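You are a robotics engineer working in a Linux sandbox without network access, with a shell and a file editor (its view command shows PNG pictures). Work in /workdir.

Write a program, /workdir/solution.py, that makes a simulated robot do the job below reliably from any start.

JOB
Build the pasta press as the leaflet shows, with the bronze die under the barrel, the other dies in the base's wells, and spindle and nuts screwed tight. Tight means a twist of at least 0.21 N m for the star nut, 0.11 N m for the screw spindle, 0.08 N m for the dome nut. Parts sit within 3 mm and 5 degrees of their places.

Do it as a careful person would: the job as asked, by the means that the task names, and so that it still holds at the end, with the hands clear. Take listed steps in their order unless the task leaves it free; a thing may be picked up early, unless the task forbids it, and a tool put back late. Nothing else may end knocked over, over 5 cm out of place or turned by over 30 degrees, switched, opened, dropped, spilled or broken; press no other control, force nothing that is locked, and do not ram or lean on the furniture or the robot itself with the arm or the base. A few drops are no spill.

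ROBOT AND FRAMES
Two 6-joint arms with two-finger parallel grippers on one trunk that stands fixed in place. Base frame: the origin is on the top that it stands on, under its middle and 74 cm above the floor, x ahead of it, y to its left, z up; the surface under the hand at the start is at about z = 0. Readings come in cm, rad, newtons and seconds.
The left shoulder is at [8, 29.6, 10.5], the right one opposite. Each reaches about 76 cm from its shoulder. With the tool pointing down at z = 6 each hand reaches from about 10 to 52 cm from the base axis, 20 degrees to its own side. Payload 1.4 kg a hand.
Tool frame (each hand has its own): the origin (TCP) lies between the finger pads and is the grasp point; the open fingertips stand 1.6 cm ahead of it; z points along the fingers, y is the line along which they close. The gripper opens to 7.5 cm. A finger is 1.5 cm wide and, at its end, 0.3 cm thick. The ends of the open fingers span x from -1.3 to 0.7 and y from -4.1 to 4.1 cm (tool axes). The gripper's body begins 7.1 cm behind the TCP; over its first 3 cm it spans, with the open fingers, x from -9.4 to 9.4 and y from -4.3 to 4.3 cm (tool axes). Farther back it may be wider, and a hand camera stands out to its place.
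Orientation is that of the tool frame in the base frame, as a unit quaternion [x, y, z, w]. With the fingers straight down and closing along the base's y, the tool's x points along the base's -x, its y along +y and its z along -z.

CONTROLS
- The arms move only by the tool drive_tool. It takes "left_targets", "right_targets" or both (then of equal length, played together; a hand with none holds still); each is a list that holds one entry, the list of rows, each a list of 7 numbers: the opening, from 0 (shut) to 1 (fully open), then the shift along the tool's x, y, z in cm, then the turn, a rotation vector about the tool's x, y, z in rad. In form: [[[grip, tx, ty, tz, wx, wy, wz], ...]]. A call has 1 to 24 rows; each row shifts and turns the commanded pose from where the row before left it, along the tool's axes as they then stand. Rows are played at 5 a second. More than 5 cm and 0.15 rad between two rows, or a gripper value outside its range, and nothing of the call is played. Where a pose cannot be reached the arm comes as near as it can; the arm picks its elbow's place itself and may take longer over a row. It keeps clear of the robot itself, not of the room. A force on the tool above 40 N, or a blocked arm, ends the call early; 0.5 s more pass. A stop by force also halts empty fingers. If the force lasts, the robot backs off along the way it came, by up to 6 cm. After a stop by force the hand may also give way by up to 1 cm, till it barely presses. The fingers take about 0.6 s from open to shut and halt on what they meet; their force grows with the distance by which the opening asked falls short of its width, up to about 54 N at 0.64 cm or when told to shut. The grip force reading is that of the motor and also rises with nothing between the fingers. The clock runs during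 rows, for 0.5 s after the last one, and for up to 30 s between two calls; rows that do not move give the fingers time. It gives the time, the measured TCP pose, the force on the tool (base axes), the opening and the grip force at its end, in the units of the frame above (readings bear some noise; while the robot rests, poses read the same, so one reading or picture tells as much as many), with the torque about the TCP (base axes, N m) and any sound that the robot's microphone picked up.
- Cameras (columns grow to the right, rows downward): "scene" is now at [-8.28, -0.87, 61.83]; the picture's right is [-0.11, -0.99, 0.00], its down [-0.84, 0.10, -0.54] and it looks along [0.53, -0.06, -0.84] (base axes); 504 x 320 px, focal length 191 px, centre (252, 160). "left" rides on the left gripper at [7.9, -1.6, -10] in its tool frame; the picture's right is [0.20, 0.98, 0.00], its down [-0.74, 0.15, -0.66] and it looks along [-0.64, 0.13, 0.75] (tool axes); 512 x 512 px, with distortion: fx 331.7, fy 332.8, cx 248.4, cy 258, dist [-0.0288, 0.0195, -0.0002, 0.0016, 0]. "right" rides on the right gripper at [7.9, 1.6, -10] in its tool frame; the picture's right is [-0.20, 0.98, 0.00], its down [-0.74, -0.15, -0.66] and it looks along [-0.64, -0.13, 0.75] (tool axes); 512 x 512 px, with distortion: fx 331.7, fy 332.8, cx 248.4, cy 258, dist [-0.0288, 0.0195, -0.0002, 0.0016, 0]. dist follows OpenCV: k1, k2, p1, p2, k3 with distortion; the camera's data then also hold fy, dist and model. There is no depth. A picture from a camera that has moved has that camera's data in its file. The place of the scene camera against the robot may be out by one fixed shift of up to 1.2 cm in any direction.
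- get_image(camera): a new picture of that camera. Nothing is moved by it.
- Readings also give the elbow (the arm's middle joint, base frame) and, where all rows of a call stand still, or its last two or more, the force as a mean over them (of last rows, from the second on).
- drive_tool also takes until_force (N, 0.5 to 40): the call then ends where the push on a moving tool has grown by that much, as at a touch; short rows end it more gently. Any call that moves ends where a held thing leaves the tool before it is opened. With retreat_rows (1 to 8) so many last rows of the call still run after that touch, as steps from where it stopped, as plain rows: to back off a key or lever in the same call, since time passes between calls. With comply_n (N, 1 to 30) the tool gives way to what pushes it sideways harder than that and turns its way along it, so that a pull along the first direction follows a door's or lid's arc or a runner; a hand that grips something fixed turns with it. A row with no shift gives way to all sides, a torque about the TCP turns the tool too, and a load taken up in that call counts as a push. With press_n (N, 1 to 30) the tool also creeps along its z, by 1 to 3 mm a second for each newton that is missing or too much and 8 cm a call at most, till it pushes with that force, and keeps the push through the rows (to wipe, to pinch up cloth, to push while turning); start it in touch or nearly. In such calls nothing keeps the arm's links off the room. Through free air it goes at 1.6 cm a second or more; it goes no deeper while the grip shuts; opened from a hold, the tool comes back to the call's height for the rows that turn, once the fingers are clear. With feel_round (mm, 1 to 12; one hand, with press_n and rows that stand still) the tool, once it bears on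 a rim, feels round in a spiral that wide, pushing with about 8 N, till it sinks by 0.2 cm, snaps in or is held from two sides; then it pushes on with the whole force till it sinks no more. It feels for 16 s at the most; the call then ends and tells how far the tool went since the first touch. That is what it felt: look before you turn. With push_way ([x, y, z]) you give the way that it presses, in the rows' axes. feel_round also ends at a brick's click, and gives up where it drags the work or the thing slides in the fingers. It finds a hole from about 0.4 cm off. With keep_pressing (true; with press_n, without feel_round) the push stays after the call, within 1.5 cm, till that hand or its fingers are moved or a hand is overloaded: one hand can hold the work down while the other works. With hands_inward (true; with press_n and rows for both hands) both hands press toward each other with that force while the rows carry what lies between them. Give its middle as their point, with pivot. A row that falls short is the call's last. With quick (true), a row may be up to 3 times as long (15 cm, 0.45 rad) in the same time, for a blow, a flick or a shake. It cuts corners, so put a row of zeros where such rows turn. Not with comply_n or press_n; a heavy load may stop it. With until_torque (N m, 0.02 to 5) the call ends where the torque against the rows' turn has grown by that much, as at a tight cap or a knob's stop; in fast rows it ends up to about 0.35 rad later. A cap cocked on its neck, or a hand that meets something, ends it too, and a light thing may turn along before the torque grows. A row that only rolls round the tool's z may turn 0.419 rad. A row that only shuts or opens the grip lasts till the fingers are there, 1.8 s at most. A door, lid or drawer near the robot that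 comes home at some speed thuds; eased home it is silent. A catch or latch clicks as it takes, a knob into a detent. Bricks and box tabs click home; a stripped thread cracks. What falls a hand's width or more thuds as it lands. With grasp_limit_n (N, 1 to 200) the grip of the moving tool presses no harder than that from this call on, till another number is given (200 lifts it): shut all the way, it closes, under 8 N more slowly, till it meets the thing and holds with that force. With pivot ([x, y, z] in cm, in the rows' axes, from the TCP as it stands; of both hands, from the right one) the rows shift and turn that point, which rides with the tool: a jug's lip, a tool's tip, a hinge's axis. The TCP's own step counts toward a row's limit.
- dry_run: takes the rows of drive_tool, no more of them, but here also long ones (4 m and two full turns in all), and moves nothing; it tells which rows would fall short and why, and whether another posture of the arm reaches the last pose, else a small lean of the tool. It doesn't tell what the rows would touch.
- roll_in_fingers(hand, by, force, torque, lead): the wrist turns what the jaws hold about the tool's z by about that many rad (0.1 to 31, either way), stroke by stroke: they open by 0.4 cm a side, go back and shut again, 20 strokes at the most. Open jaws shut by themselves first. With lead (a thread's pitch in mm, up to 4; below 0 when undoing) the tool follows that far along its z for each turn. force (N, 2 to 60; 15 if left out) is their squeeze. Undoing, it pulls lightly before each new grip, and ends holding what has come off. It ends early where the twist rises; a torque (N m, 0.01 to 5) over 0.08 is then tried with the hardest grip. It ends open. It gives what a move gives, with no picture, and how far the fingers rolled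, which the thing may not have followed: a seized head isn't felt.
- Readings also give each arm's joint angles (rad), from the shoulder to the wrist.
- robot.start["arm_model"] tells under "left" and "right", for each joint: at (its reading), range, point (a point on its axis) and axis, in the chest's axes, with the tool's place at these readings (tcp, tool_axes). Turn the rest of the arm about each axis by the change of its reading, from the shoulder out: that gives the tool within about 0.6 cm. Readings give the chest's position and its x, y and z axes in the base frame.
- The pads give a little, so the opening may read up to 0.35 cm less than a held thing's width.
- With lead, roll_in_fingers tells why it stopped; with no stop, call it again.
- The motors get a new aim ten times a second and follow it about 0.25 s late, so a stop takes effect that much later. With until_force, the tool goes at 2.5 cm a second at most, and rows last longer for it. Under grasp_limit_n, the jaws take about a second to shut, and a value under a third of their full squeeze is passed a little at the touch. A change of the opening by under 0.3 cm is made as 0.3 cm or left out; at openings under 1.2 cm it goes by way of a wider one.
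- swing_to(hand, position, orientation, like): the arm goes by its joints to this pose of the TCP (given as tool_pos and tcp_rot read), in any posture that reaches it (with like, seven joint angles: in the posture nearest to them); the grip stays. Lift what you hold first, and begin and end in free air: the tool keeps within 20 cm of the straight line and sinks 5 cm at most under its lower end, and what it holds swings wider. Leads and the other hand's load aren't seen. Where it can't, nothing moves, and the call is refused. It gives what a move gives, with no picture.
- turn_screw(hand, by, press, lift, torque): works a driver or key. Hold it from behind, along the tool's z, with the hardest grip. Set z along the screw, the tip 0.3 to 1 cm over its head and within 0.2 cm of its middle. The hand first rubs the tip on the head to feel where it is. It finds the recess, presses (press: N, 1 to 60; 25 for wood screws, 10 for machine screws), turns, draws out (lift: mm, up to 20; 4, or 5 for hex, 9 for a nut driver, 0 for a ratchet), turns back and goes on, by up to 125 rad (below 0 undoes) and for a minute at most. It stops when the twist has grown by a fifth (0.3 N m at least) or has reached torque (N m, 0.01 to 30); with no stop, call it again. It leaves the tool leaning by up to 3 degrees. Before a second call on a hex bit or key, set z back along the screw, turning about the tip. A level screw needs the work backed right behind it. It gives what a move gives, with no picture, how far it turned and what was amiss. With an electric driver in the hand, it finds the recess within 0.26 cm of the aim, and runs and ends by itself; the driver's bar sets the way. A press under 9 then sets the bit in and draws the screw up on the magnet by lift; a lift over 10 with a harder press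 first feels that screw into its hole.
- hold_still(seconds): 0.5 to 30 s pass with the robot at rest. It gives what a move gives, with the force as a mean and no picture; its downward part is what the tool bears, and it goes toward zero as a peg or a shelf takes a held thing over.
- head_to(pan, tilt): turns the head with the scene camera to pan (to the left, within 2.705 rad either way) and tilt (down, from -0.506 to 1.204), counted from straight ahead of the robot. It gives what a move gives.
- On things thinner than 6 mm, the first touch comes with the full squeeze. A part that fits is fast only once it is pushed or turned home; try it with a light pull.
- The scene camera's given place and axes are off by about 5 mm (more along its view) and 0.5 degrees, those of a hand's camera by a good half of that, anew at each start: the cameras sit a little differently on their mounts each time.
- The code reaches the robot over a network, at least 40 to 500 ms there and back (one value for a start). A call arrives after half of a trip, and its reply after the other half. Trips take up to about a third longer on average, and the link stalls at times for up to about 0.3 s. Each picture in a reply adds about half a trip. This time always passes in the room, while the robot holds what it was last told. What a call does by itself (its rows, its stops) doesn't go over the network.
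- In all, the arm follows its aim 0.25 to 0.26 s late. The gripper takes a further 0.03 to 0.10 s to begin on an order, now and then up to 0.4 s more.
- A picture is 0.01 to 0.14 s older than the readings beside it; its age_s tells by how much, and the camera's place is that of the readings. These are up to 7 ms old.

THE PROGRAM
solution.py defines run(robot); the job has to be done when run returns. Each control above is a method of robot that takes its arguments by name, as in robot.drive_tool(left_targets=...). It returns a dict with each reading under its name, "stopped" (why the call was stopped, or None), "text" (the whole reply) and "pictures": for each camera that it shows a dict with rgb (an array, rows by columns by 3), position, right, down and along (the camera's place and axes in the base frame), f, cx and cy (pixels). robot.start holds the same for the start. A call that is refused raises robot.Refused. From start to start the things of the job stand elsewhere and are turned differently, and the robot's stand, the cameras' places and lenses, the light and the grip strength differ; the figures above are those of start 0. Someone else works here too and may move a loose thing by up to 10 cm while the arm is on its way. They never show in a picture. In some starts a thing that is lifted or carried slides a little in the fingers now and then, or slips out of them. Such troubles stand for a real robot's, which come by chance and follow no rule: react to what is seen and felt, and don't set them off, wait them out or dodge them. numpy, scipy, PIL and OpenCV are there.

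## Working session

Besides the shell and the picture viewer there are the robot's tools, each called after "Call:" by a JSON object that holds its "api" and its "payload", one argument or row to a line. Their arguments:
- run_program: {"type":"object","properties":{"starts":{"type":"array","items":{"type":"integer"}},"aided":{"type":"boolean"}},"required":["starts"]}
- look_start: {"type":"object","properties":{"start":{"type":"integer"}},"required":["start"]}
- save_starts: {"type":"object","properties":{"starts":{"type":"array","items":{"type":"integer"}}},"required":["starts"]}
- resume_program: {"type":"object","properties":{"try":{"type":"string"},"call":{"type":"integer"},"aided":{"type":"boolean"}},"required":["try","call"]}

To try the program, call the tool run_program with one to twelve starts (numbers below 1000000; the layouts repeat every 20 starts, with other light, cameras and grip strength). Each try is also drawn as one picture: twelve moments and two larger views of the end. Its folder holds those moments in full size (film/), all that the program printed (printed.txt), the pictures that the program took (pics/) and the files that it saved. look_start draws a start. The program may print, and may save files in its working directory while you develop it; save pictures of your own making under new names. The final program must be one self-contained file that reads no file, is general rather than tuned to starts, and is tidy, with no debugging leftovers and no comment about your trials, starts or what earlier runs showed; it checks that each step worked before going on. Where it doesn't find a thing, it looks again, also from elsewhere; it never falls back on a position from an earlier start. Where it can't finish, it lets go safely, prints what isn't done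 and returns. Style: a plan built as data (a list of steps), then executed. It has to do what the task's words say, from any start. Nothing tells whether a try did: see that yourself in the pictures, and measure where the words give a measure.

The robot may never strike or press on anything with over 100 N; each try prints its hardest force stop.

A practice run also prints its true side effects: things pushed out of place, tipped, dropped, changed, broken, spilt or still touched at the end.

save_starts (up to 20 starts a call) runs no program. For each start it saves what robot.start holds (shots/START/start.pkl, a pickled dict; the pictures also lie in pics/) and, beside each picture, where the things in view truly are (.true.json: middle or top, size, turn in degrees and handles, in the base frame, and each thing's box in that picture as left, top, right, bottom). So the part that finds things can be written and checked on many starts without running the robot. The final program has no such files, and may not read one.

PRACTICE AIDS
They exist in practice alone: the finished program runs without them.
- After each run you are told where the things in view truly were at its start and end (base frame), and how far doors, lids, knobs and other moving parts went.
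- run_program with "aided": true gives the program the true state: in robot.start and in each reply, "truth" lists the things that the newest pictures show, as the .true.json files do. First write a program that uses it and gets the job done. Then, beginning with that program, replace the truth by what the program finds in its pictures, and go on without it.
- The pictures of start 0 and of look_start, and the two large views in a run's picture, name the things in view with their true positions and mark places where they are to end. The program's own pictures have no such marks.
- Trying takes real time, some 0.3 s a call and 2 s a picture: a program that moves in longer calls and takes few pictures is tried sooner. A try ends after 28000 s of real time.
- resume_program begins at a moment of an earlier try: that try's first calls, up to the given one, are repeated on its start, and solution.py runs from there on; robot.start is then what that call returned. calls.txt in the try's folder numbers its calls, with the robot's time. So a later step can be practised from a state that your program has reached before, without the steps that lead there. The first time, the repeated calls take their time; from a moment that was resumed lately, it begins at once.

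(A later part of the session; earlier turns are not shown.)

```bash
cd /workdir; cat src/60_world.py
```

```text
# ---------------------------------------------------------------- the table as the robot knows it

# Shares of a thing's edges that show in a picture.
GONE = 0.3         # below this it has left its place
SEEN = 0.42        # above this it is at its place
FOUND = 0.58       # above this it counts as found where a hand searches for it
FOUND_AFAR = 0.67  # the same for the head
MOVED = 0.65       # above this it may be believed to have moved a little
CLEAR = 0.75       # above this no better fit is sought

ROOMY = 1.6   # the room that an arm keeps on its way
ORIGIN = np.zeros(3)
RAY = np.array([0, -0.26, 0.966])  # in a hand camera's axes: the middle of what the fingers leave free
PAD = shift(z=0.9)                 # the middle of what the fingers hold, in the tool's frame
SLIDE = np.array([0.4, 0.03, 0.4, 0.01, 0.1, 0.01])  # how far a part may slide in the fingers, about the pad
GRID = np.array([[(x, y, 0.0) for y in np.arange(-72, 73, CELL)] for x in np.arange(-2, 80, CELL)])
CELLS = GRID.reshape(-1, 3)
AHEAD = ring(24)[np.arange(-4, 5)]  # the ways in which the fence closes the table off
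BULKY = ('base', 'rack', 'leaflet')  # no hand searches while one of these is unknown

Trial = namedtuple('Trial', 'jacobian spread fit')


class World:
    """The arms and the things: looking at them, and finding ways between them."""

    def __init__(self, robot):
        self.robot, self.belief = robot, Belief()
        self.arms = [Arm(robot, self.belief, name) for name in SIDES]
        self.head, self.gaze = Frame(self.belief, None, np.eye(4), np.zeros(6)), None
        self.bounds, self.mirages = np.zeros(len(AHEAD)), []
        self.random = np.random.default_rng(0)
        self.inventory = [Thing(self.belief, name) for name in ON_TABLE]
        for name, *place in RACK:
            thing = Thing(self.belief, name)
            thing.put(self.the('rack'), shift(*place), standing(thing.kind, 0.05))
            thing.lost = False
            self.inventory.append(thing)

    def other(self, arm):
        return self.arms[arm is self.arms[0]]

    def the(self, name):
        return next(thing for thing in self.inventory if thing.name == name)

    @property
    def things(self):
        """The things whose places are known."""
        return [thing for thing in self.inventory if not (thing.lost or thing.root.lost)]

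    @property
    def missing(self):
        return [thing for thing in self.inventory if thing.lost]

    def near(self, point, radius):
        return [thing for thing in self.things if norm(thing.middle[:2] - point[:2]) < radius + thing.kind.radius]

    # Looking.

    def look(self, arm):
        """A view from a hand. Its open fingers tell where the camera sits on it."""
        picture = self.robot.get_image(camera=arm.name)['pictures'][arm.name]
        arm.note_camera(picture)
        view = View(picture, arm.camera)
        if arm.width > FULL_WIDTH - 0.1 and arm.calibrations < 6:
            noise = np.diag([0.05, 0.05, 0.05, 0.004, 0.004, 0.004]) ** 2
            trial = self.trial(view, arm, arm.finger_edges(), arm.pose[:3, 3], noise,
                               lambda points: np.zeros(len(points), bool))
            arm.calibrations += self.believe(view, trial)
        return view

    def look_down(self, gaze):
        """A view from the head at a pan and a tilt."""
        if gaze != self.gaze:
            self.robot.head_to(pan=gaze[0], tilt=gaze[1])
        picture = self.robot.get_image(camera='scene')['pictures']['scene']
        if gaze != self.gaze:
            self.head.put(None, camera_pose(picture), [0.6, 0.6, 0.8, 0.008, 0.008, 0.008])
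        self.gaze = gaze
        return View(picture, self.head)

    def trial(self, view, frame, shape, pivot, noise, hidden):
        """The best fit of a shape to a view that the belief allows."""
        view.pose = view.camera.pose
        jacobian = frame.jacobian(pivot) - view.camera.jacobian(pivot)
        spread = self.belief.spread(jacobian, noise)
        fit = Match(view, shape, frame.pose, spread, pivot, hidden).best()
        return Trial(jacobian, spread, fit._replace(share=0.0) if fit.count and fit.z @ fit.z > 40 else fit)

    def believe(self, view, trial):
        """Corrects the belief by a fit, if enough of the shape showed."""
        if trial.fit.count < 20 or trial.fit.share <= SEEN:
            return False
        self.belief.update(*trial)
        view.pose = view.camera.pose
        return True

    def slack(self, thing):
        """How a thing may have moved unnoticed: in the fingers, on the table or on another thing."""
        if thing.parent in self.arms:
            return lever(inv(thing.relative) @ PAD, ORIGIN) @ np.diag(SLIDE)
        if thing.parent is None:
            return standing(thing.kind, 0.6, 0.08, 0)
        if thing.thread is not None:
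            return standing(thing.kind, 0.01, 0.3, 0.3)
        return np.diag([0.25, 0.25, 0.4, 0.05, 0.05, 0.05])

    def observe(self, views, thing):
        """Fits a thing to some views, one by one. Returns the fits."""
        fits = []
        for view in views:
            ray = thing.middle - view.eye
            noise = np.diag([0.02, 0.02, 0.02, 0.004, 0.004, 0.004]) ** 2
            noise[:3, :3] += np.outer(ray, ray) * 0.006 ** 2
            trial = self.trial(view, thing, thing.kind.lines or thing.kind.shape, thing.middle, noise,
                               self.cover(view.eye, [thing]))
            self.believe(view, trial)
            fits.append(trial.fit)
        return fits

    def examine(self, views, thing, suspect=False):
        """Observes a thing; tells the best share of its edges that showed, or None if it is out of sight.

        A suspect, or a big thing that fits badly, has moved by its slack if that fits clearly better.
        """
        before = self.belief.save()
        fits = self.observe(views, thing)
        share, count = pooled(fits)
        if count >= 20 and share < (CLEAR if suspect else 0.5 * (thing.parent is None and count > 80)):
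            best, needed = self.belief.save(), max(share + 0.1, MOVED)
            for order in permutations(views):
                self.belief.restore(before)
                thing.loosen(self.slack(thing))
                wide = self.observe(order, thing)
                log('   slack', thing.name, share, count, *pooled(wide), pooled(wide)[0] > needed)  # DEBUG
                if pooled(wide)[0] > needed and pooled(wide)[1] > max(0.7 * count, 30):
                    best, needed, fits = self.belief.save(), pooled(wide)[0], wide
            self.belief.restore(best)
            for view in views:
                view.pose = view.camera.pose
        least = 12 if views[0].camera is self.head else 20
        return max((fit.share for fit in fits if fit.count >= least), default=None)

    def study(self, views, things, suspect=None):
        """Examines things, the biggest first and the suspect last; tells the shares by thing."""
        things = sorted(things, key=lambda thing: (thing is suspect, thing.name == 'leaflet', -thing.kind.radius))
        return {thing: self.examine(views, thing, thing is suspect) for thing in things}

    # Finding.

    def free_cells(self):
        return self.obstacles().gaps(np.insert(CELLS + [0, 0, 0.5], 3, 0, 1)).min(0) > 0.3

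    def vacant(self, place):
        """Whether no known thing stands at a place, or has its bore there."""
        return (self.obstacles().gaps(np.array([[*place, 0.5, 1.2]])).min() > 0
                and all(norm(thing.pose[:2, 3] - place) > 2.5 for thing in self.things))

    def open_cells(self, view):
        """Which cells of the table a view shows, with no known thing on them."""
        shown = self.free_cells() & view.covers(view.project(CELLS))
        shown[shown] = ~self.cover(view.eye, [])(CELLS[shown] + [0, 0, 0.7])
        return shown

    def forget(self, thing):
        """Gives a thing up for lost. From afar, it is not believed to be at the same place again."""
        log('forget', thing.name)  # DEBUG
        thing.lost = True
        if thing.name not in BULKY:
            self.mirages.append((thing.name, thing.pose[:2, 3]))

    def review(self, view):
        """Checks all things against a view, and searches it for the missing ones."""
        afar = view.camera is self.head
        for thing, share in self.study([view], self.things).items():
            checked = thing.parent is None and thing.name != 'leaflet' and (afar or thing.name not in BULKY)
            if checked and share is not None and share < (SEEN if afar else GONE):
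                self.forget(thing)
        for thing in self.missing:
            if thing.parent and not afar and (self.examine([view], thing, suspect=True) or 0) > FOUND:
                thing.lost = False
        for size in sorted({thing.kind.size for thing in self.missing}, reverse=True):
            self.find(view, [thing for thing in self.missing if thing.kind.size == size], FOUND_AFAR if afar else FOUND)
        self.enclose()

    def find(self, view, things, least):
        """Searches the open table for things that might be taken for each other."""
        cells = CELLS[self.open_cells(view)]
        kinds = {thing.name: thing for thing in things if len(cells) > 8}
        options = [option for thing in kinds.values() for option in self.options(view, thing, cells)]
        for merit, name, T in sorted(options, key=lambda option: -option[0]):
            log('      option', name, merit, T[:2, 3], yaw_of(T))  # DEBUG
            thing = next((thing for thing in things if thing.name == name and thing.lost), None)
            mirage = view.camera is self.head and any(seen == name and norm(T[:2, 3] - place) < 1.5
                                                      for seen, place in self.mirages)
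            if thing and merit > least and not mirage and self.vacant(T[:2, 3]):
                log('found', name, merit, T[:2, 3], yaw_of(T))  # DEBUG
                thing.put(None, T, standing(thing.kind, 1.0))
                thing.lost = False
                self.observe([view], thing)

    def options(self, view, thing, cells):
        """Merit, name and pose for some places where a view may show a thing, with all that it bears."""
        kind, hidden = thing.kind, self.cover(view.eye, [])
        shape = list(kind.lines or kind.shape)
        for load in self.inventory:
            if load.root is thing and not load.lost:
                x, y, z = (inv(thing.pose) @ load.pose)[:3, 3]
                shape += [s._replace(x=s.x + x, y=s.y + y, z0=s.z0 + z, z1=s.z1 + z) for s in load.kind.shape]
        step = CELL / (4 if kind.radius < 6 else 2 if kind.radius < 20 else 1)
        spread = np.eye(6)[:, [0, 1, 5]] * [step, step, step / kind.radius * (kind.fold > 0)]
        for T, cost in islice(sightings(view, kind, shape, cells, step), 5):
            fit = Match(view, shape, T, spread, T[:3, 3], hidden).best()
            if fit.count >= 12:
                T = nudge(T, spread @ fit.z, T[:3, 3])
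                core = apply(T, kind.core)
                unseen = hidden(core) | ~view.covers(view.project(core)) & (thing.name != 'leaflet')
                yield fit.share - cost - 0.5 * unseen.mean(), thing.name, T

    def enclose(self):
        """Widens the fence ahead of the robot, which keeps the arms near the things and so off the room's walls."""
        for arm in self.arms:
            self.bounds = np.maximum(self.bounds, (arm.body(arm.rest, FULL_WIDTH).links[:, :3] @ AHEAD.T).max(0) + 8)
        for thing in self.things:
            if thing.parent is None and thing.name != 'leaflet':
                self.bounds = np.maximum(self.bounds, (apply(thing.pose, thing.kind.skin) @ AHEAD.T).max(0) + 12)

    def doubt(self, thing, other):
        """The standard deviations of a thing's pose against another's."""
        jacobian = thing.jacobian(thing.pose[:3, 3]) - other.jacobian(thing.pose[:3, 3])
        return np.sqrt(np.diag(jacobian @ self.belief.covariance @ jacobian.T))

    def cover(self, eye, spared, arms=None):
        """A test of which points the arms, and all things but the spared ones, hide from an eye."""
        blocks = [(inv(thing.pose), thing.kind, thing.middle) for thing in self.things if thing not in spared]

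        def hidden(points):
            result = np.any([hides(s, points, eye) for s in STAND], 0)
            for arm in self.arms if arms is None else arms:
                result |= arm.hides(points, eye)
            ways = points - eye
            for to_local, kind, middle in blocks:
                part = np.clip(ways @ (middle - eye) / (ways ** 2).sum(1), 0, 1)
                close = norm(eye + part[:, None] * ways - middle) < np.hypot(kind.radius, kind.height / 2)
                if close.any():
                    local, seen_from = apply(to_local, points[close]), apply(to_local, eye)
                    result[close] |= np.any([hides(s, local, seen_from) for s in kind.shape if s.form != 'mark'], 0)
            return result
        return hidden

    # Keeping clear.

    def obstacles(self, spared=()):
        """The robot's fixed parts, the fence, and all things that are neither held nor spared."""
        placed = [(thing.pose, thing.kind.shape) for thing in self.things
                  if thing not in spared and thing.parent not in self.arms] + [(np.eye(4), STAND + KEEP_OUT)]
        placed += [(upright(yaw=np.arctan2(y, x)), [box(20, 200, 0, 200, x=bound + 20)])
                   for (x, y, _), bound in zip(AHEAD, self.bounds) if bound]
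        return Obstacles([(T, s) for T, shape in placed for s in shape if s.form != 'mark'])

    def apart(self, arm, q, other_q):
        """The room between the two arms."""
        return arm.body(q, FULL_WIDTH).apart(self.other(arm).body(other_q, FULL_WIDTH))

    def room_for(self, arm, width):
        """A measure of the room that an arm has, by its joint readings, with its fingers this wide."""
        obstacles, other = self.obstacles(), self.other(arm).body(self.other(arm).q, FULL_WIDTH)

        def room(q):
            body = arm.body(q, width)
            return min(body.gaps(obstacles).min(), body.apart(other), body.elbow_room)
        return room

    def back_off(self, arm):
        """Takes a hand out of close quarters."""
        arm.trim = np.zeros(6)
        arm.follow(arm.paced(self.exit(arm, arm.goal, self.room_for(arm, arm.width)), lambda q: 1.2))
        if arm.adrift:
            arm.realign()

    def travel(self, arm, goal, width=None):
        """Moves an arm to joint readings by a free way, the slower the less room there is.

        Once the hand is out in the open, its fingers go to width.
        """
        if arm.adrift:
            self.back_off(arm)
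        tight, room = self.room_for(arm, arm.width), self.room_for(arm, width or arm.width)
        way_out, way_in = self.exit(arm, arm.goal, tight), self.exit(arm, goal, room)
        if room(way_out[-1]) < ROOMY - 0.3:
            way_out += self.exit(arm, way_out[-1], room)
        waypoints = self.route(arm, way_out[-1], way_in[-1], room)
        arm.trim = np.zeros(6)
        path = arm.paced(way_out[1:] + waypoints + way_in[-2::-1], lambda q: np.clip(0.6 + 1.5 * tight(q), 0.8, 5.5))
        out = np.argmin(sweep(path - way_out[-1]))
        arm.follow(path, [arm.grip] * out + [width / FULL_WIDTH if width else arm.grip] * (len(path) - out))
        miss = twist(inv(arm.chain(goal)[0]) @ arm.pose)  # DEBUG
        log('   travel', arm.name, miss)  # DEBUG

    def exit(self, arm, q, room):
        """The best straight way from joint readings, upward or backward, to where there is room."""
        T, first, best = arm.chain(q)[0], room(q), (-np.inf, [q])
        for up, back, lean in ((1, 0, 0), (0, 1, 0), (0.6, 0.6, 0), (1, 0, 0.03), (-0.3, 1.1, 0), (0.3, 0.8, -0.03)):
            way, gaps = [q], [first]
            while gaps[-1] < ROOMY and len(way) < 16 and gaps[-1] > min(first, 0.6) - 0.25:
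                size = len(way)
                step = arm.solve(shift(z=up * size) @ T @ pose(ry(lean * size), (0, 0, -back * size)))
                if step is None:
                    break
                way.append(step)
                gaps.append(room(step))
            merit = 3 * min(gaps) + min(gaps[-1], ROOMY) - 0.06 * len(way)
            best = max(best, (merit, way), key=lambda option: option[0])
        return best[1]

    def route(self, arm, start, goal, room):
        """The waypoints after start, from a roadmap whose edges are checked as they are needed."""
        margin = min(ROOMY - 0.3, room(start) - 0.15, room(goal) - 0.15)

        def free(a, b):
            length, done = sweep(b - a), 0.0
            while done < length:
                spare = room(a + (b - a) * done / length) - margin
                if spare < 0:
                    return False
                done += max(spare, 1.0)
            return True

        if margin > -0.3 and free(start, goal):
            return [goal]
        nodes, checked = [start, goal], {}
        for _ in range(5 if margin > -0.3 else 0):
            nodes += [q for q in self.samples(arm, start, goal) if q is not None and room(q) > margin + 0.5]
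            lengths = sweep(np.array(nodes)[:, None] - nodes) + 6
            for (i, j), is_free in checked.items():
                lengths[i, j] = lengths[j, i] = lengths[i, j] * is_free
            for _ in range(60):
                before, path = dijkstra(lengths, indices=1, return_predecessors=True)[1], [0]
                while before[path[-1]] >= 0:
                    path.append(before[path[-1]])
                if path[-1] != 1:
                    break
                for i, j in zip(path, path[1:]):
                    if (i, j) not in checked:
                        checked[i, j] = free(nodes[i], nodes[j])
                    if not checked[i, j]:
                        lengths[i, j] = lengths[j, i] = 0
                        break
                else:
                    return [nodes[i] for i in path[1:]]
        raise Blocked(f'no free way for the {arm.name} arm')

    def samples(self, arm, start, goal):
        """Joint readings above and behind both ends of a way, and round about between them."""
        for q in (start, goal):
            T = arm.chain(q)[0]
            for size in (4, 8, 13, 20):
                up, back = self.random.uniform(0, size, 2)
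                yield arm.solve(shift(z=up) @ T @ pose(ry(self.random.uniform(0, 0.035 * size)), (0, 0, -back)))
                near = q + self.random.normal([0, -1, 0, -1, 0, 0], 1) * 0.015 * size
                yield near if leeway(near) > 0.05 else None
        for _ in range(14):
            q = self.random.dirichlet([1, 1, 0.6]) @ np.array([start, goal, arm.rest])
            q += self.random.normal([0, -0.2, 0, -0.15, 0, 0], 0.22)
            yield q if leeway(q) > 0.05 else None

    # Choosing where to look from.

    def viewpoints(self, arm, point, ranges):
        """Joint readings and camera places that put a point in the free part of a hand's picture."""
        lens, (x, y, _) = arm.camera.relative, point - arm.foot[:3, 3]
        for azimuth, tilt, roll, range_ in self.random.uniform([-120, -15, -1.25, ranges[0]], [120, 70, 1.25, ranges[1]],
                                                               (2500, 4)):
            R = aim(ORIGIN, np.degrees(np.arctan2(y, x)) + azimuth, tilt)[:3, :3] @ rz(roll ** 3)
            eye = point - range_ * R @ lens[:3, :3] @ RAY
            q = arm.solve(pose(R, eye - R @ lens[:3, 3]))
            if leeway(q) > 0.08 and eye[2] > point[2]:
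                yield q, eye

    def vantage(self, arm, points, ranges, merit, spared=(), busy=(), blocked=None):
        """The joint readings from which a hand sees points best, by merit(eye).

        It keeps clear of the other arm at all readings in busy; blocked(eye) tells what that arm will hide.
        """
        options = [(merit(eye) * np.exp(-sweep(q - arm.goal) / 600), q, eye)
                   for q, eye in self.viewpoints(arm, points.mean(0), ranges)]
        obstacles, best, best_q = self.obstacles(), 0.0, None
        others = [self.other(arm).body(q, FULL_WIDTH) for q in busy]
        for worth, q, eye in sorted(options, key=lambda option: -option[0]):
            if worth <= best:
                break
            body = arm.body(q, FULL_WIDTH)
            if min([body.elbow_room, body.gaps(obstacles).min()] + [body.apart(other) for other in others]) > 2:
                hidden = self.cover(eye, spared, [])(points) | arm.hides(points, eye, q)
                worth *= 1 - (hidden | (blocked(eye) if blocked else False)).mean()
                if worth > best:
                    best, best_q = worth, q
        if best_q is None:
            raise Blocked(f'no place for the {arm.name} hand to look from')
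        return best_q
```

```bash
cd /workdir; cat src/80_job.py
```

```text
# ---------------------------------------------------------------- handling the parts

HOVER = 0.5  # how far above its entry a part is lined up
SLIP = np.array([0.12, 0.02, 0.12, 0.004, 0.03, 0.004])  # how a part may sit in the fingers, about the pad
SETTLED = np.array([0.07, 0.07, 0.05, 0.005, 0.005, 0.01])  # how a part lies on its seat
AIMS = [ORIGIN, ORIGIN, *0.11 * ring(5)[[0, 2, 4, 1, 3]]]  # at which a part is tried, from the middle of its entry


class Fitter(Scout):
    """Takes parts and puts them in their places."""

    def __init__(self, robot):
        super().__init__(robot)
        self.planner = Planner(self.world)
        self.grasp = None  # by which a part is held

    def seat(self, step, turn=0.0, height=0.0):
        """The pose of a part at a height above its seat."""
        return self.world.the(step.onto).pose @ shift(*step.seat) @ upright(z=height, yaw=turn)

    def miss(self, step, thing):
        """How far a part is from its seat: sideways, in height, and in tilt."""
        T = inv(self.seat(step)) @ thing.pose
        return norm(T[:2, 3]), T[2, 3], norm(T[:2, 2])

    def height(self, step, thing):
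        return self.miss(step, thing)[1]

    def tool(self, step, height, offset=ORIGIN):
        """The pose of the tool that holds its part at a height above the seat."""
        return shift(*offset) @ self.seat(step, self.grasp.turn, height) @ inv(self.grasp.arm.load.relative)

    # Taking and letting go.

    def hover(self, thing, grasp):
        """Brings the open hand over a thing and looks. Tells whether the grasp can still be had."""
        arm, heights, width = grasp.arm, (0, lift_for(thing)), opening(thing.kind, 0.8)
        low, high = (arm.reach(shift(z=height) @ thing.pose @ grasp.hold) for height in heights)
        self.go(arm, high, [low], width)
        thing.loosen(standing(thing.kind, 0.1, 0.02, 0))
        self.inspect([arm], thing)
        return self.planner.strain(arm, thing.pose @ grasp.hold, heights, width, self.world.obstacles([thing])) < np.inf

    def take(self, thing, grasp):
        """Comes down on a thing and shuts the fingers. From then on it rides with the hand, midway between them."""
        arm = grasp.arm

        def tool(height):
            return shift(z=height) @ thing.pose @ grasp.hold
        arm.slide(tool(lift_for(thing) - 1))
        arm.slide(tool(1.0))
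        self.inspect([arm], thing)
        arm.approach(tool(0), [0.2, 0.2, 0.12])
        arm.set_width(0)
        log('gripped', arm.width, 'off', twist(inv(tool(0)) @ arm.pose))  # DEBUG
        if abs(arm.width - thing.kind.width) > 0.6:
            self.world.forget(thing)
            raise Trouble(f'the fingers missed the {thing.name}')
        relative = inv(arm.pose) @ thing.pose
        thing.home, thing.thread = (thing.parent, thing.relative), None
        thing.put(arm, shift(y=-(relative @ grasp.hold @ PAD)[1, 3]) @ relative, np.zeros(6))
        arm.load, self.grasp = thing, grasp
        self.doubt_hold(SLIP + [0, 0.03, 0, 0.01, 0, 0.01])

    def doubt_hold(self, spread=SLIP):
        thing = self.grasp.arm.load
        thing.loosen(lever(inv(thing.relative) @ PAD, ORIGIN) @ np.diag(spread))

    def let_go(self, parent, relative, spread):
        arm, thing = self.grasp.arm, self.grasp.arm.load
        thing.put(parent, relative, spread)
        arm.load = self.grasp = None
        arm.set_width(opening(thing.kind, 0.4))

    def set_down(self, spot):
        """Stands the held thing on the table."""
        arm, thing = self.grasp.arm, self.grasp.arm.load

        def tool(height):
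            return shift(z=height) @ spot @ inv(thing.relative)
        self.go(arm, arm.reach(tool(3)), [arm.reach(tool(0))])
        self.doubt_hold()
        self.glance([arm], thing)
        arm.slide(tool(0.8))
        arm.slide(tool(-0.1), step=0.3)
        self.let_go(None, upright(*thing.pose[:2, 3], 0, yaw_of(thing.pose)), standing(thing.kind, 0.2, 0.05))
        self.inspect([arm], thing)

    def candidates(self, step):
        """The parts that a step may use: one that is at the press already, or else the loose ones."""
        loose = [thing for thing in self.world.things if thing.name == step.part and not thing.mounted]
        return [thing for thing in loose if thing.root.name == 'base'] or loose

    def fetch(self, step):
        """Ends with a part of this step in a hand that can put it in place."""
        for _ in range(6):
            thing, grasp, spot = self.planner.choose(step, self.candidates(step), self.seat(step))
            log('grasp', grasp.arm.name, grasp.cost, grasp.tilt, spot is not None)  # DEBUG
            if not self.hover(thing, grasp):
                continue
            lift, at_press = lift_for(thing), thing.root.name == 'base'
            self.take(thing, grasp)
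            if not at_press:
                grasp.arm.move(z=lift, step=0.8)
            if spot is None:
                return
            self.set_down(spot @ upright(yaw=grasp.turn))
        raise Trouble(f'no hand gets hold of the {step.part}')

    # Fitting.

    def post_watcher(self, step, readings):
        """Brings the other hand to where it sees the part and its entry from the side. Returns the hands that look."""
        world, arm = self.world, self.grasp.arm
        watcher, skin = world.other(arm), arm.load.kind.skin[arm.load.kind.skin[:, 2] < 2.5]
        points = apply(self.seat(step, self.grasp.turn, step.entry + HOVER),
                       np.concatenate([skin, skin[skin[:, 2] < 0.1] - [0, 0, HOVER + 0.3]]))
        middle = points.mean(0)
        own = (arm.chain(readings[0])[0] @ arm.camera.relative)[:3, 3] - middle

        def merit(eye):
            ray = eye - middle
            across = norm(np.cross(own / norm(own), ray / norm(ray)))
            return across ** 2 / norm(ray) * np.exp(-3 * (ray[2] / norm(ray) - 0.35) ** 2)
        try:
            goal = world.vantage(watcher, points, (18, 30), merit, [arm.load, world.the(step.onto)], readings + [arm.q],
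                                 lambda eye: arm.hides(points, eye, readings[0]))
            world.travel(watcher, goal, FULL_WIDTH)
        except Blocked:
            log('no watcher')  # DEBUG
            return [arm]
        return [arm, watcher]

    def line_up(self, step, eyes, offset):
        """Brings the held part to just above its entry."""
        arm, thing, height = self.grasp.arm, self.grasp.arm.load, step.entry + HOVER
        self.doubt_hold()
        self.inspect(eyes, thing)
        for _ in range(3):
            arm.approach(self.tool(step, height, offset), [0.08, 0.08, 0.2])
            self.inspect(eyes, thing)
            miss = twist(inv(shift(*offset) @ self.seat(step, self.grasp.turn, height)) @ thing.pose)
            log('miss', miss, 'sd', self.world.doubt(thing, self.world.the(step.onto)))  # DEBUG
            if norm(miss[:2]) < 0.1 and norm(miss[3:5]) < 0.02 and (thing.kind.fold != 2 or abs(miss[5]) < 0.01):
                break

    def guided(self, step):
        """Whether the held part has gone onto or into its guide."""
        arm, thing = self.grasp.arm, self.grasp.arm.load
        aside, height, _ = self.miss(step, thing)
        if aside > 1.5 or height > step.entry + 0.3:
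            return False
        if height < step.entry - 0.55:
            return True
        if not step.pitch:
            return aside < 0.15 and height < step.short + 0.28
        arm.slide(self.tool(step, step.entry + 0.8), step=0.5)
        log('lifted', self.height(step, thing) - step.entry)  # DEBUG
        return self.height(step, thing) < step.entry + 0.25  # a thread that has taken holds it back

    def present(self, step):
        """Carries the held part to its entry and starts it there. Returns the hands that look at it."""
        arm, thing, turn = self.grasp.arm, self.grasp.arm.load, self.grasp.turn
        busy = [arm.reach(self.tool(step, height)) for height in step.heights[::-1]]
        if step.pitch:
            busy += [arm.solve(self.seat(step, turn - size, step.short) @ inv(thing.relative)) for size in (0.5, 1.0)]
        busy = [q for q in busy if q is not None]
        self.go(arm, busy[0], busy)
        eyes = self.post_watcher(step, busy)
        depth = max(step.entry - 0.9, step.end)
        for offset in AIMS:
            self.line_up(step, eyes, offset)
            arm.move(z=depth - self.height(step, thing), step=0.25)
            log('in', self.height(step, thing) - depth)  # DEBUG
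            if self.height(step, thing) > max(depth + 0.25, step.short + 0.1):
                arm.wiggle(0.25)
                log('wiggled', self.height(step, thing) - depth)  # DEBUG
            self.doubt_hold()
            self.inspect(eyes, thing)
            log('seen', twist(inv(self.seat(step, turn, depth)) @ thing.pose))  # DEBUG
            if self.guided(step):
                return eyes
        raise Trouble(f'the {thing.name} does not go in')

    def lower(self, step):
        """Slides the held part down its guide, to where it is let go or its thread takes."""
        arm, thing = self.grasp.arm, self.grasp.arm.load
        if self.height(step, thing) > step.end + 1.1:
            arm.slide(self.tool(step, step.end + 0.7), step=0.6, until_force=15)
        if self.height(step, thing) > step.end + 0.2:
            arm.slide(self.tool(step, step.end), step=0.3)
        if self.height(step, thing) > step.short + 0.4:
            arm.wiggle(0.2)
        log('down', twist(inv(self.seat(step, self.grasp.turn, step.short)) @ thing.pose))  # DEBUG
        if self.height(step, thing) > step.short + 0.7:
            raise Trouble(f'the {thing.name} sticks on its way down')

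    def seated(self, step, thing):
        aside, height, tilt = self.miss(step, thing)
        return aside < 0.27 and abs(height) < 0.3 and tilt < 0.075

    def mount(self, step, thing):
        """Notes that a part is in its place for good."""
        place = inv(self.world.the(step.onto).pose) @ thing.pose
        thing.put(self.world.the(step.onto), upright(*place[:2, 3], step.seat[2], yaw_of(place)),
                  standing(thing.kind, 0.04, 0.005))
        thing.mounted = True
        self.world.the('base').loosen(standing(KINDS['base'], 0.03, 0.003, 0))

    def bring(self, step):
        """Ends with a part held at the end of its guide. Returns the hands that look at it."""
        if not self.grasp:
            self.fetch(step)
        eyes = [self.grasp.arm] if self.guided(step) else self.present(step)
        self.lower(step)
        return eyes

    def insert(self, step):
        """Does a step without a thread."""
        placed = [thing for thing in self.candidates(step) if not self.grasp and self.seated(step, thing)]
        if not placed:
            eyes = self.bring(step)
            arm, placed = self.grasp.arm, [self.grasp.arm.load]
            in_place = self.world.the(step.onto), shift(*step.seat) @ upright(yaw=self.grasp.turn), SETTLED
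            self.let_go(*in_place)
            self.world.back_off(arm)
            self.inspect(eyes, placed[0])
            log('check', np.array(self.miss(step, placed[0])))  # DEBUG
            if not self.seated(step, placed[0]):
                placed[0].put(*in_place)
                self.world.forget(placed[0])  # so that it is looked at afresh, from elsewhere
                raise Trouble(f'the {step.part} does not seem to sit right')
        self.mount(step, placed[0])


# ---------------------------------------------------------------- screwing

SWIFT, BRISK, GENTLE = 0.29, 0.24, 0.1  # turns for each row


def eased(count):
    """Shares of a way, up to 1, for a move that takes count rows at full speed, but starts and ends gently."""
    steps = np.array([0.5] + [1] * int(count) + [0.5])
    return np.cumsum(steps) / steps.sum()


class Screwer(Fitter):
    """Turns threaded parts by strokes: the whole hand swings round the thread's axis."""

    def arc(self, step, stroke, height, turns):
        """The joint readings for some turns of a stroke."""
        return [stroke.arm.reach(self.seat(step, turn, height) @ stroke.hold) for turn in turns]

    def turned(self, step, stroke):
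        """How far the hand has come in a stroke."""
        middle = self.seat(step, stroke.start - stroke.size / 2)
        return stroke.size / 2 - yaw_of(inv(middle) @ stroke.arm.pose @ inv(stroke.hold))

    def twist_felt(self, step, arm):
        """The twist about the thread's axis as last read, with the arm's own friction."""
        return arm.torque[2] + np.cross((arm.pose - self.seat(step))[:3, 3] / 100, arm.force)[2]

    def swing_back(self, step, stroke, height):
        """Swings the open fingers back past the start of a stroke and up to it, so that the arm has no slack."""
        arm, size = stroke.arm, self.turned(step, stroke) + RUN_UP
        turns = np.append(RUN_UP - size * (1 - eased(abs(size) / SWIFT)), RUN_UP * np.array([1, 0.5, 0]))
        path = [arm.goal] + self.arc(step, stroke, height, stroke.start + turns)
        arm.follow(path, [opening(KINDS[step.part], TURNING) / FULL_WIDTH] * len(path), quick=True)
        arm.trim = arm.trim + 0.6 * (arm.goal - arm.q)

    def twist_on(self, step, stroke, height, brisk):
        """Turns the part in the fingers through a stroke. Tells whether its twist ended that."""
        turns = stroke.start - stroke.size * eased(stroke.size / (BRISK if brisk else GENTLE))
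        try:
            stroke.arm.follow(self.arc(step, stroke, height, turns), quick=bool(brisk),
                              until_torque=0.36 if brisk else 0.24)
        except Halted:
            return True
        return False

    def tighten(self, step, stroke, height, idle):
        """Turns on by little steps till the twist is well over tight, or stays over it while the fingers slip.

        Tells whether it came to that.
        """
        done, spare = self.turned(step, stroke), [0.0] * 4
        for turn in stroke.start - np.arange(done + 0.02, min(done + 0.3, stroke.size + OVERRUN), 0.02):
            stroke.arm.follow(self.arc(step, stroke, height, [turn] * 2))
            spare.append(self.twist_felt(step, stroke.arm) - idle - step.tight)
            log('   more', np.degrees(self.turned(step, stroke) - done), self.twist_felt(step, stroke.arm), idle)  # DEBUG
            if spare[-1] > 0.14 and spare[-2] > 0 or min(spare[-4:]) > 0.07:
                return True
        return False

    def reckon(self, step, thing, stroke):
        """Notes how far a stroke has brought a part down its thread."""
        turned = self.turned(step, stroke)
        thing.thread -= step.pitch * turned / (2 * np.pi)
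        thing.put(self.world.the(step.onto), shift(*step.seat) @ upright(z=max(thing.thread, 0), yaw=stroke.start - turned),
                  standing(thing.kind, 0.03, 0.3, 0.08))

    def start_thread(self, step):
        """Sets a part on its thread and turns it as far as the hand that has brought it can. Returns part and hand."""
        eyes = self.bring(step)
        arm, thing = self.grasp.arm, self.grasp.arm.load
        stroke = Stroke(arm, inv(thing.relative), self.grasp.turn, min(self.grasp.swing, 1.0))
        self.twist_on(step, stroke, step.end, brisk=False)
        self.let_go(None, thing.pose, np.zeros(6))
        thing.thread = step.short
        self.reckon(step, thing, stroke)
        self.inspect(eyes, thing)
        log('started', np.array(self.miss(step, thing)))  # DEBUG
        return thing, arm

    def run_down(self, step, thing, stroke):
        """Screws a part on, stroke by stroke. Tells whether it got tight."""
        world, arm, frictions = self.world, stroke.arm, [0.12]
        lead = step.pitch * stroke.size / (2 * np.pi)
        for count in range(int((max(thing.thread, 0) + 3 * step.pitch) / lead)):
            height = max(thing.thread, 0)
            if count % 6 == 0:
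                world.study([world.look(arm)], [other for other in world.near(thing.middle, 9) if other is not thing])
            self.swing_back(step, stroke, height)
            arm.follow([arm.goal], [0.0])
            if abs(arm.width - thing.kind.width) > 0.7:
                world.forget(thing)
                raise Trouble(f'the fingers missed the {thing.name}')
            stopped = self.twist_on(step, stroke, height, brisk=height > lead + 0.3 * step.pitch)
            log('   turned', count, stopped, np.degrees(self.turned(step, stroke)), thing.thread, self.twist_felt(step, arm))  # DEBUG
            frictions += [] if stopped else [self.twist_felt(step, arm)]
            tight = stopped and self.tighten(step, stroke, height, np.clip(np.median(frictions), 0.08, 0.25))
            self.reckon(step, thing, stroke)
            if tight:
                return True
        return False

    def screw(self, step):
        """Does a step with a thread."""
        begun = [thing for thing in self.candidates(step) if thing.thread is not None and thing.root.name == 'base']
        thing, arm = (begun[0], None) if begun else self.start_thread(step)
        stroke = self.planner.stroke(thing, self.seat(step), (0, step.short), arm)
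        log('stroke', stroke.arm.name, np.degrees(np.arccos(-stroke.hold[2, 2])), np.degrees(stroke.size))  # DEBUG
        busy = self.arc(step, stroke, max(thing.thread, 0), stroke.start - np.linspace(0, stroke.size, 6))
        self.go(stroke.arm, busy[0], busy, opening(thing.kind, TURNING))
        tight = self.run_down(step, thing, stroke)
        stroke.arm.set_width(opening(thing.kind, TURNING))
        self.world.back_off(stroke.arm)
        self.glance([stroke.arm], thing)
        log('check', np.array(self.miss(step, thing)), thing.thread)  # DEBUG
        if not tight:
            thing.thread = None
            raise Trouble(f'the {thing.name} does not get tight')
        if self.height(step, thing) > 0.35:
            raise Trouble(f'the {thing.name} binds before it is down')
        self.mount(step, thing)


# ---------------------------------------------------------------- the whole job

TRIES = 6


class Job(Screwer):
    """Carries out steps, and sets right what goes wrong in them."""

    def do(self, step):
        for failures in range(TRIES):
            try:
                if failures:
                    self.recover(step, failures)
                return self.screw(step) if step.pitch else self.insert(step)
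            except (Trouble, self.world.robot.Refused) as trouble:
                print(f'{step.part}: {trouble}')
                log('TROUBLE', trouble)  # DEBUG
                self.planner.blame()
        raise Trouble(f'the {step.part} failed {TRIES} times')

    def free_fingers(self, step):
        """Opens fingers that are shut on nothing or on a part of the press, and takes note of a part that has fallen."""
        if self.grasp:
            arm, thing = self.grasp.arm, self.grasp.arm.load
            arm.set_width(0)
            if arm.width < thing.kind.width - 0.7:
                self.let_go(*self.landing(step, thing), standing(thing.kind, 0.2))
                thing.lost = True
        for arm in self.world.arms:
            if arm.grip == 0 and not arm.load:
                arm.set_width(min(arm.width + 1.6, FULL_WIDTH))

    def landing(self, step, thing):
        """The parent and the pose that a part most likely has once it has fallen from where it was held."""
        parent, relative = thing.home
        if self.miss(step, thing)[0] < 0.6:
            return self.world.the(step.onto), shift(*step.seat) @ upright(z=step.short * (step.pitch > 0), yaw=self.grasp.turn)
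        if parent and norm((parent.pose @ relative - thing.pose)[:2, 3]) < 2:
            return parent, relative
        return None, upright(*thing.pose[:2, 3], 0, yaw_of(thing.pose))

    def recover(self, step, failures):
        """Makes ready for another try: looks at everything anew, and gives up a hold that has not served."""
        self.free_fingers(step)
        if self.grasp and self.guided(step):
            return
        self.search()
        if self.grasp and failures > 1 and self.grasp.arm.load.kind.stands:
            self.set_down(self.planner.spot_for(self.grasp.arm))

    def withdraw(self, step):
        """Lets go of whatever is held and takes the hands away."""
        self.free_fingers(step)
        if self.grasp and self.guided(step):
            self.let_go(*self.landing(step, self.grasp.arm.load), np.zeros(6))
        elif self.grasp:
            self.set_down(self.planner.spot_for(self.grasp.arm))
        self.park_both()


def run(robot):
    job, done = Job(robot), 0
    try:
        job.survey()
        for step in PLAN:
            log('STEP', done, step.part)  # DEBUG
            job.do(step)
            done += 1
        print('The press is built.')
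    except (Trouble, robot.Refused) as trouble:
        print(f'Stopped, as {trouble}. Not done:', ', '.join(step.part for step in PLAN[done:]))
    try:
        job.withdraw(PLAN[min(done, len(PLAN) - 1)])
    except (Trouble, robot.Refused) as trouble:
        print(f'The hands are not clear, as {trouble}.')
```

```bash
cd /workdir; cat dev/probe.py; cat tmp/foot2.py; cat tmp/foot3.py; cat dev/full.py; cat build.py
```

```text
from rig import *
def run(robot):
    rob=R[0]=Rob(robot); job=Job(rob); rob.job=job; w=job.world; out=[]
    for a in w.arms: a.rise()
    job.park_both(); rng=np.random.default_rng(1); k=0
    while k<170:
        a=w.arms[k%2]; own=k%5==4; foot=(a if own else w.other(a)).foot[:3,3]*[1,1,0]
        ang=np.radians(rng.uniform(-100,100) if own else rng.uniform(-10,75))*(a.side if own else -a.side); u=rz(ang)[:,0]
        z=rng.choice([1,1,2,4,4,7,9,12]); p=foot+[0,0,z]; tilt=rng.choice([0,10,20] if own else [10,20,30,40,45,50])
        d=p+10*u-a.foot[:3,3]; az=np.degrees(np.arctan2(d[1],d[0]))+rng.uniform(-90,90)*(1 if own else .5)
        Ts=[aim(p+r*u,az,tilt) for r in (17,7,4)]; qs=[joints_for(a.side,T) for T in Ts]
        if min(leeway(q) for q in qs[:2])<.05: continue
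        width=rng.choice([3.5,4.1,5.5,6.4]); at=a.command; rows=[]
        for T in [chain(a.side,q)[0] for q in np.linspace(a.goal,qs[0],9)[1:]]+[aim(p+r*u,az,tilt) for r in np.arange(16,3,-1)]:
            rows.append([width/7.5]+twist(inv(at)@T).tolist()); at=T
        try: r=robot.dry_run(**{a.name+'_targets':[rows]})
        except robot.Refused as e: r={'text':str(e)}
        if k<3: print(r['text'][:700])
        out.append((a.name,own,p,u,az,tilt,width,r['text'],w.other(a).q)); k+=1
    pickle.dump(out,open('probe.pkl','wb'))
from looks import *
import re
class Rb: pass
rb=Rb(); rb.start=calls('028')[0][2]; w=World(rb); res=[]
for name,own,p,u,az,tilt,width,text,oq in pickle.load(open('../runs/028_start140/probe.pkl','rb')):
    a=w.arms[name=='right']; m=re.search(r'\(row (\d+): ([^;]*); short by ([\d.]+)',text)
    if not m: print('?',own,text[:100]); continue
    row,why,short=int(m[1]),m[2],float(m[3]); r=17-(row-8)+short
    if row<=9 or 'meet' not in why: res.append((9,own,row,why)); continue
    T=aim(p+r*u,az,tilt); q=joints_for(a.side,T); a.mount.relative=a.foot; a.offsets.values=-SAG
    fine=np.vstack([(FINGER_POINTS+[0,width/2,0])*[1,s,1] for s in BOTH]+[RAIL_POINTS]); fine=carry(T,np.insert(fine,3,0,1))
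    balls=np.vstack([a.link_balls(q)[1][8:],fine]); g=norm(balls[:,:2]-p[:2])-balls[:,3]
    bands=[round(float(g[(balls[:,2]>=lo)&(balls[:,2]<hi)].min(initial=99)),1) for lo,hi in ((0,3),(3,6),(6,9),(9,12),(12,15),(15,18))]
    g[balls[:,2]-balls[:,3]>15]=99; k=np.argmin(g)
    print(name[0],'own' if own else '   ',why[19:30],'z',p[2],'tilt',tilt,'ang',round(np.degrees(np.arctan2(u[1],u[0]))),'r %.1f'%r,bands,'tool',apply(inv(T),balls[k,:3]).round(1))
import collections; print(collections.Counter((o,r<=9,y) for _,o,r,y in res))
from looks import *
import re
from scipy.optimize import least_squares
class Rb: pass
rb=Rb(); rb.start=calls('028')[0][2]; w=World(rb); D=[]
for name,own,p,u,az,tilt,width,text,oq in pickle.load(open('../runs/028_start140/probe.pkl','rb')):
    a=w.arms[name=='right']; m=re.search(r'\(row (\d+): ([^;]*); short by ([\d.]+)',text)
    if not m: continue
    row,why,short=int(m[1]),m[2],float(m[3]); r=17-(row-8)+short
    if row<=9 or 'meet' not in why: continue
    T=aim(p+r*u,az,tilt); q=joints_for(a.side,T); a.mount.relative=a.foot; a.offsets.values=-SAG
    fine=np.vstack([(FINGER_POINTS+[0,width/2,0])*[1,s,1] for s in BOTH]+[RAIL_POINTS]); fine=carry(T,np.insert(fine,3,0,1))
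    balls=np.vstack([a.link_balls(q)[1][8:],fine]); o=a if own else w.other(a)
    D.append(dict(body='body' in why,own=own,balls=balls,p=p*[1,1,0],T=T,side=o.side,oq=oq,q=q,short=short,width=width,name=name))
if __name__=='__main__':
  B=[d for d in D if d['body']]
  def gap(x,d):
    g=distance(box(x[0],x[1],-5,x[2],x=x[4]),d['balls'][:,:3]-d['p'])-d['balls'][:,3]; return g
  for sel in (B,):
    r=least_squares(lambda x:[gap(x,d).min()-x[3] for d in sel],[3.7,10,7,2,0],loss='soft_l1',f_scale=.3); print(r.x,np.std(r.fun))
    for d,f in sorted(zip(sel,r.fun),key=lambda t:t[1]):
        k=np.argmin(gap(r.x,d)); print('%.1f'%f,d['name'][0],d['own'],d['short'],(d['balls'][k,:3]-d['p']).round(1),apply(inv(d['T']),d['balls'][k,:3]).round(1),d['width'])
"""the whole program with logs; cfg: resume [run, call], until, skip, limit (real s), fix (code)"""
from rig import *
class Enough(Exception): pass
_do,_survey,_init,_recover=Job.do,Job.survey,Job.__init__,Job.recover
def run(robot):
    rob,old,first,cfg=begin(robot); count=[-1]
    def init(j,r):
        if old: j.__dict__.update(old.__dict__)
        else: _init(j,r)
        rob.job=j
    def survey(j):
        if not old: _survey(j); save(j,0)
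        job=j; exec(cfg.get('fix',''))
    def do(j,step):
        count[0]+=1; k=count[0]
        if k<(first or 0) or k in cfg.get('skip',[]): return
        if k>=cfg.get('until',99) or time.time()-rob.t0>cfg.get('limit',1e9): raise Enough
        _do(j,step)
        near=(inv(j.world.the('base').pose)@j.seat(step))[:3,3]; got=true_place(rob,step.part,near)
        if got: log('TRUE',step.part,got[0],'tilt',got[1],'wanted',near)
        save(j,k+1)
    def recover(j,step,failures):
        save(j,count[0])
        if failures>cfg.get('patience',9) or time.time()-rob.t0>cfg.get('limit',1e9): raise Enough
        _recover(j,step,failures)
    Job.__init__,Job.survey,Job.do,Job.recover=init,survey,do,recover
    try: press.run(rob)
    except Enough: print('enough at',count[0])
    except Exception: log(traceback.format_exc()[-1200:]); print('CRASH at',count[0],traceback.format_exc()[-200:])
    print('real',round(time.time()-rob.t0),'cpu',round(time.process_time()))
import glob,sys
src=''.join(open(f).read() for f in sorted(glob.glob('/workdir/src/*.py')))
open('/workdir/dev/press.py','w').write(src)
if len(sys.argv)>1 and sys.argv[1]=='final': open('/workdir/solution.py','w').write(''.join(l for l in src.splitlines(True) if '# DEBUG' not in l))
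elif len(sys.argv)>1: open('/workdir/solution.py','w').write(f"import sys\nsys.path.insert(0,'/workdir/dev')\nfrom {sys.argv[1]} import run\n")
```

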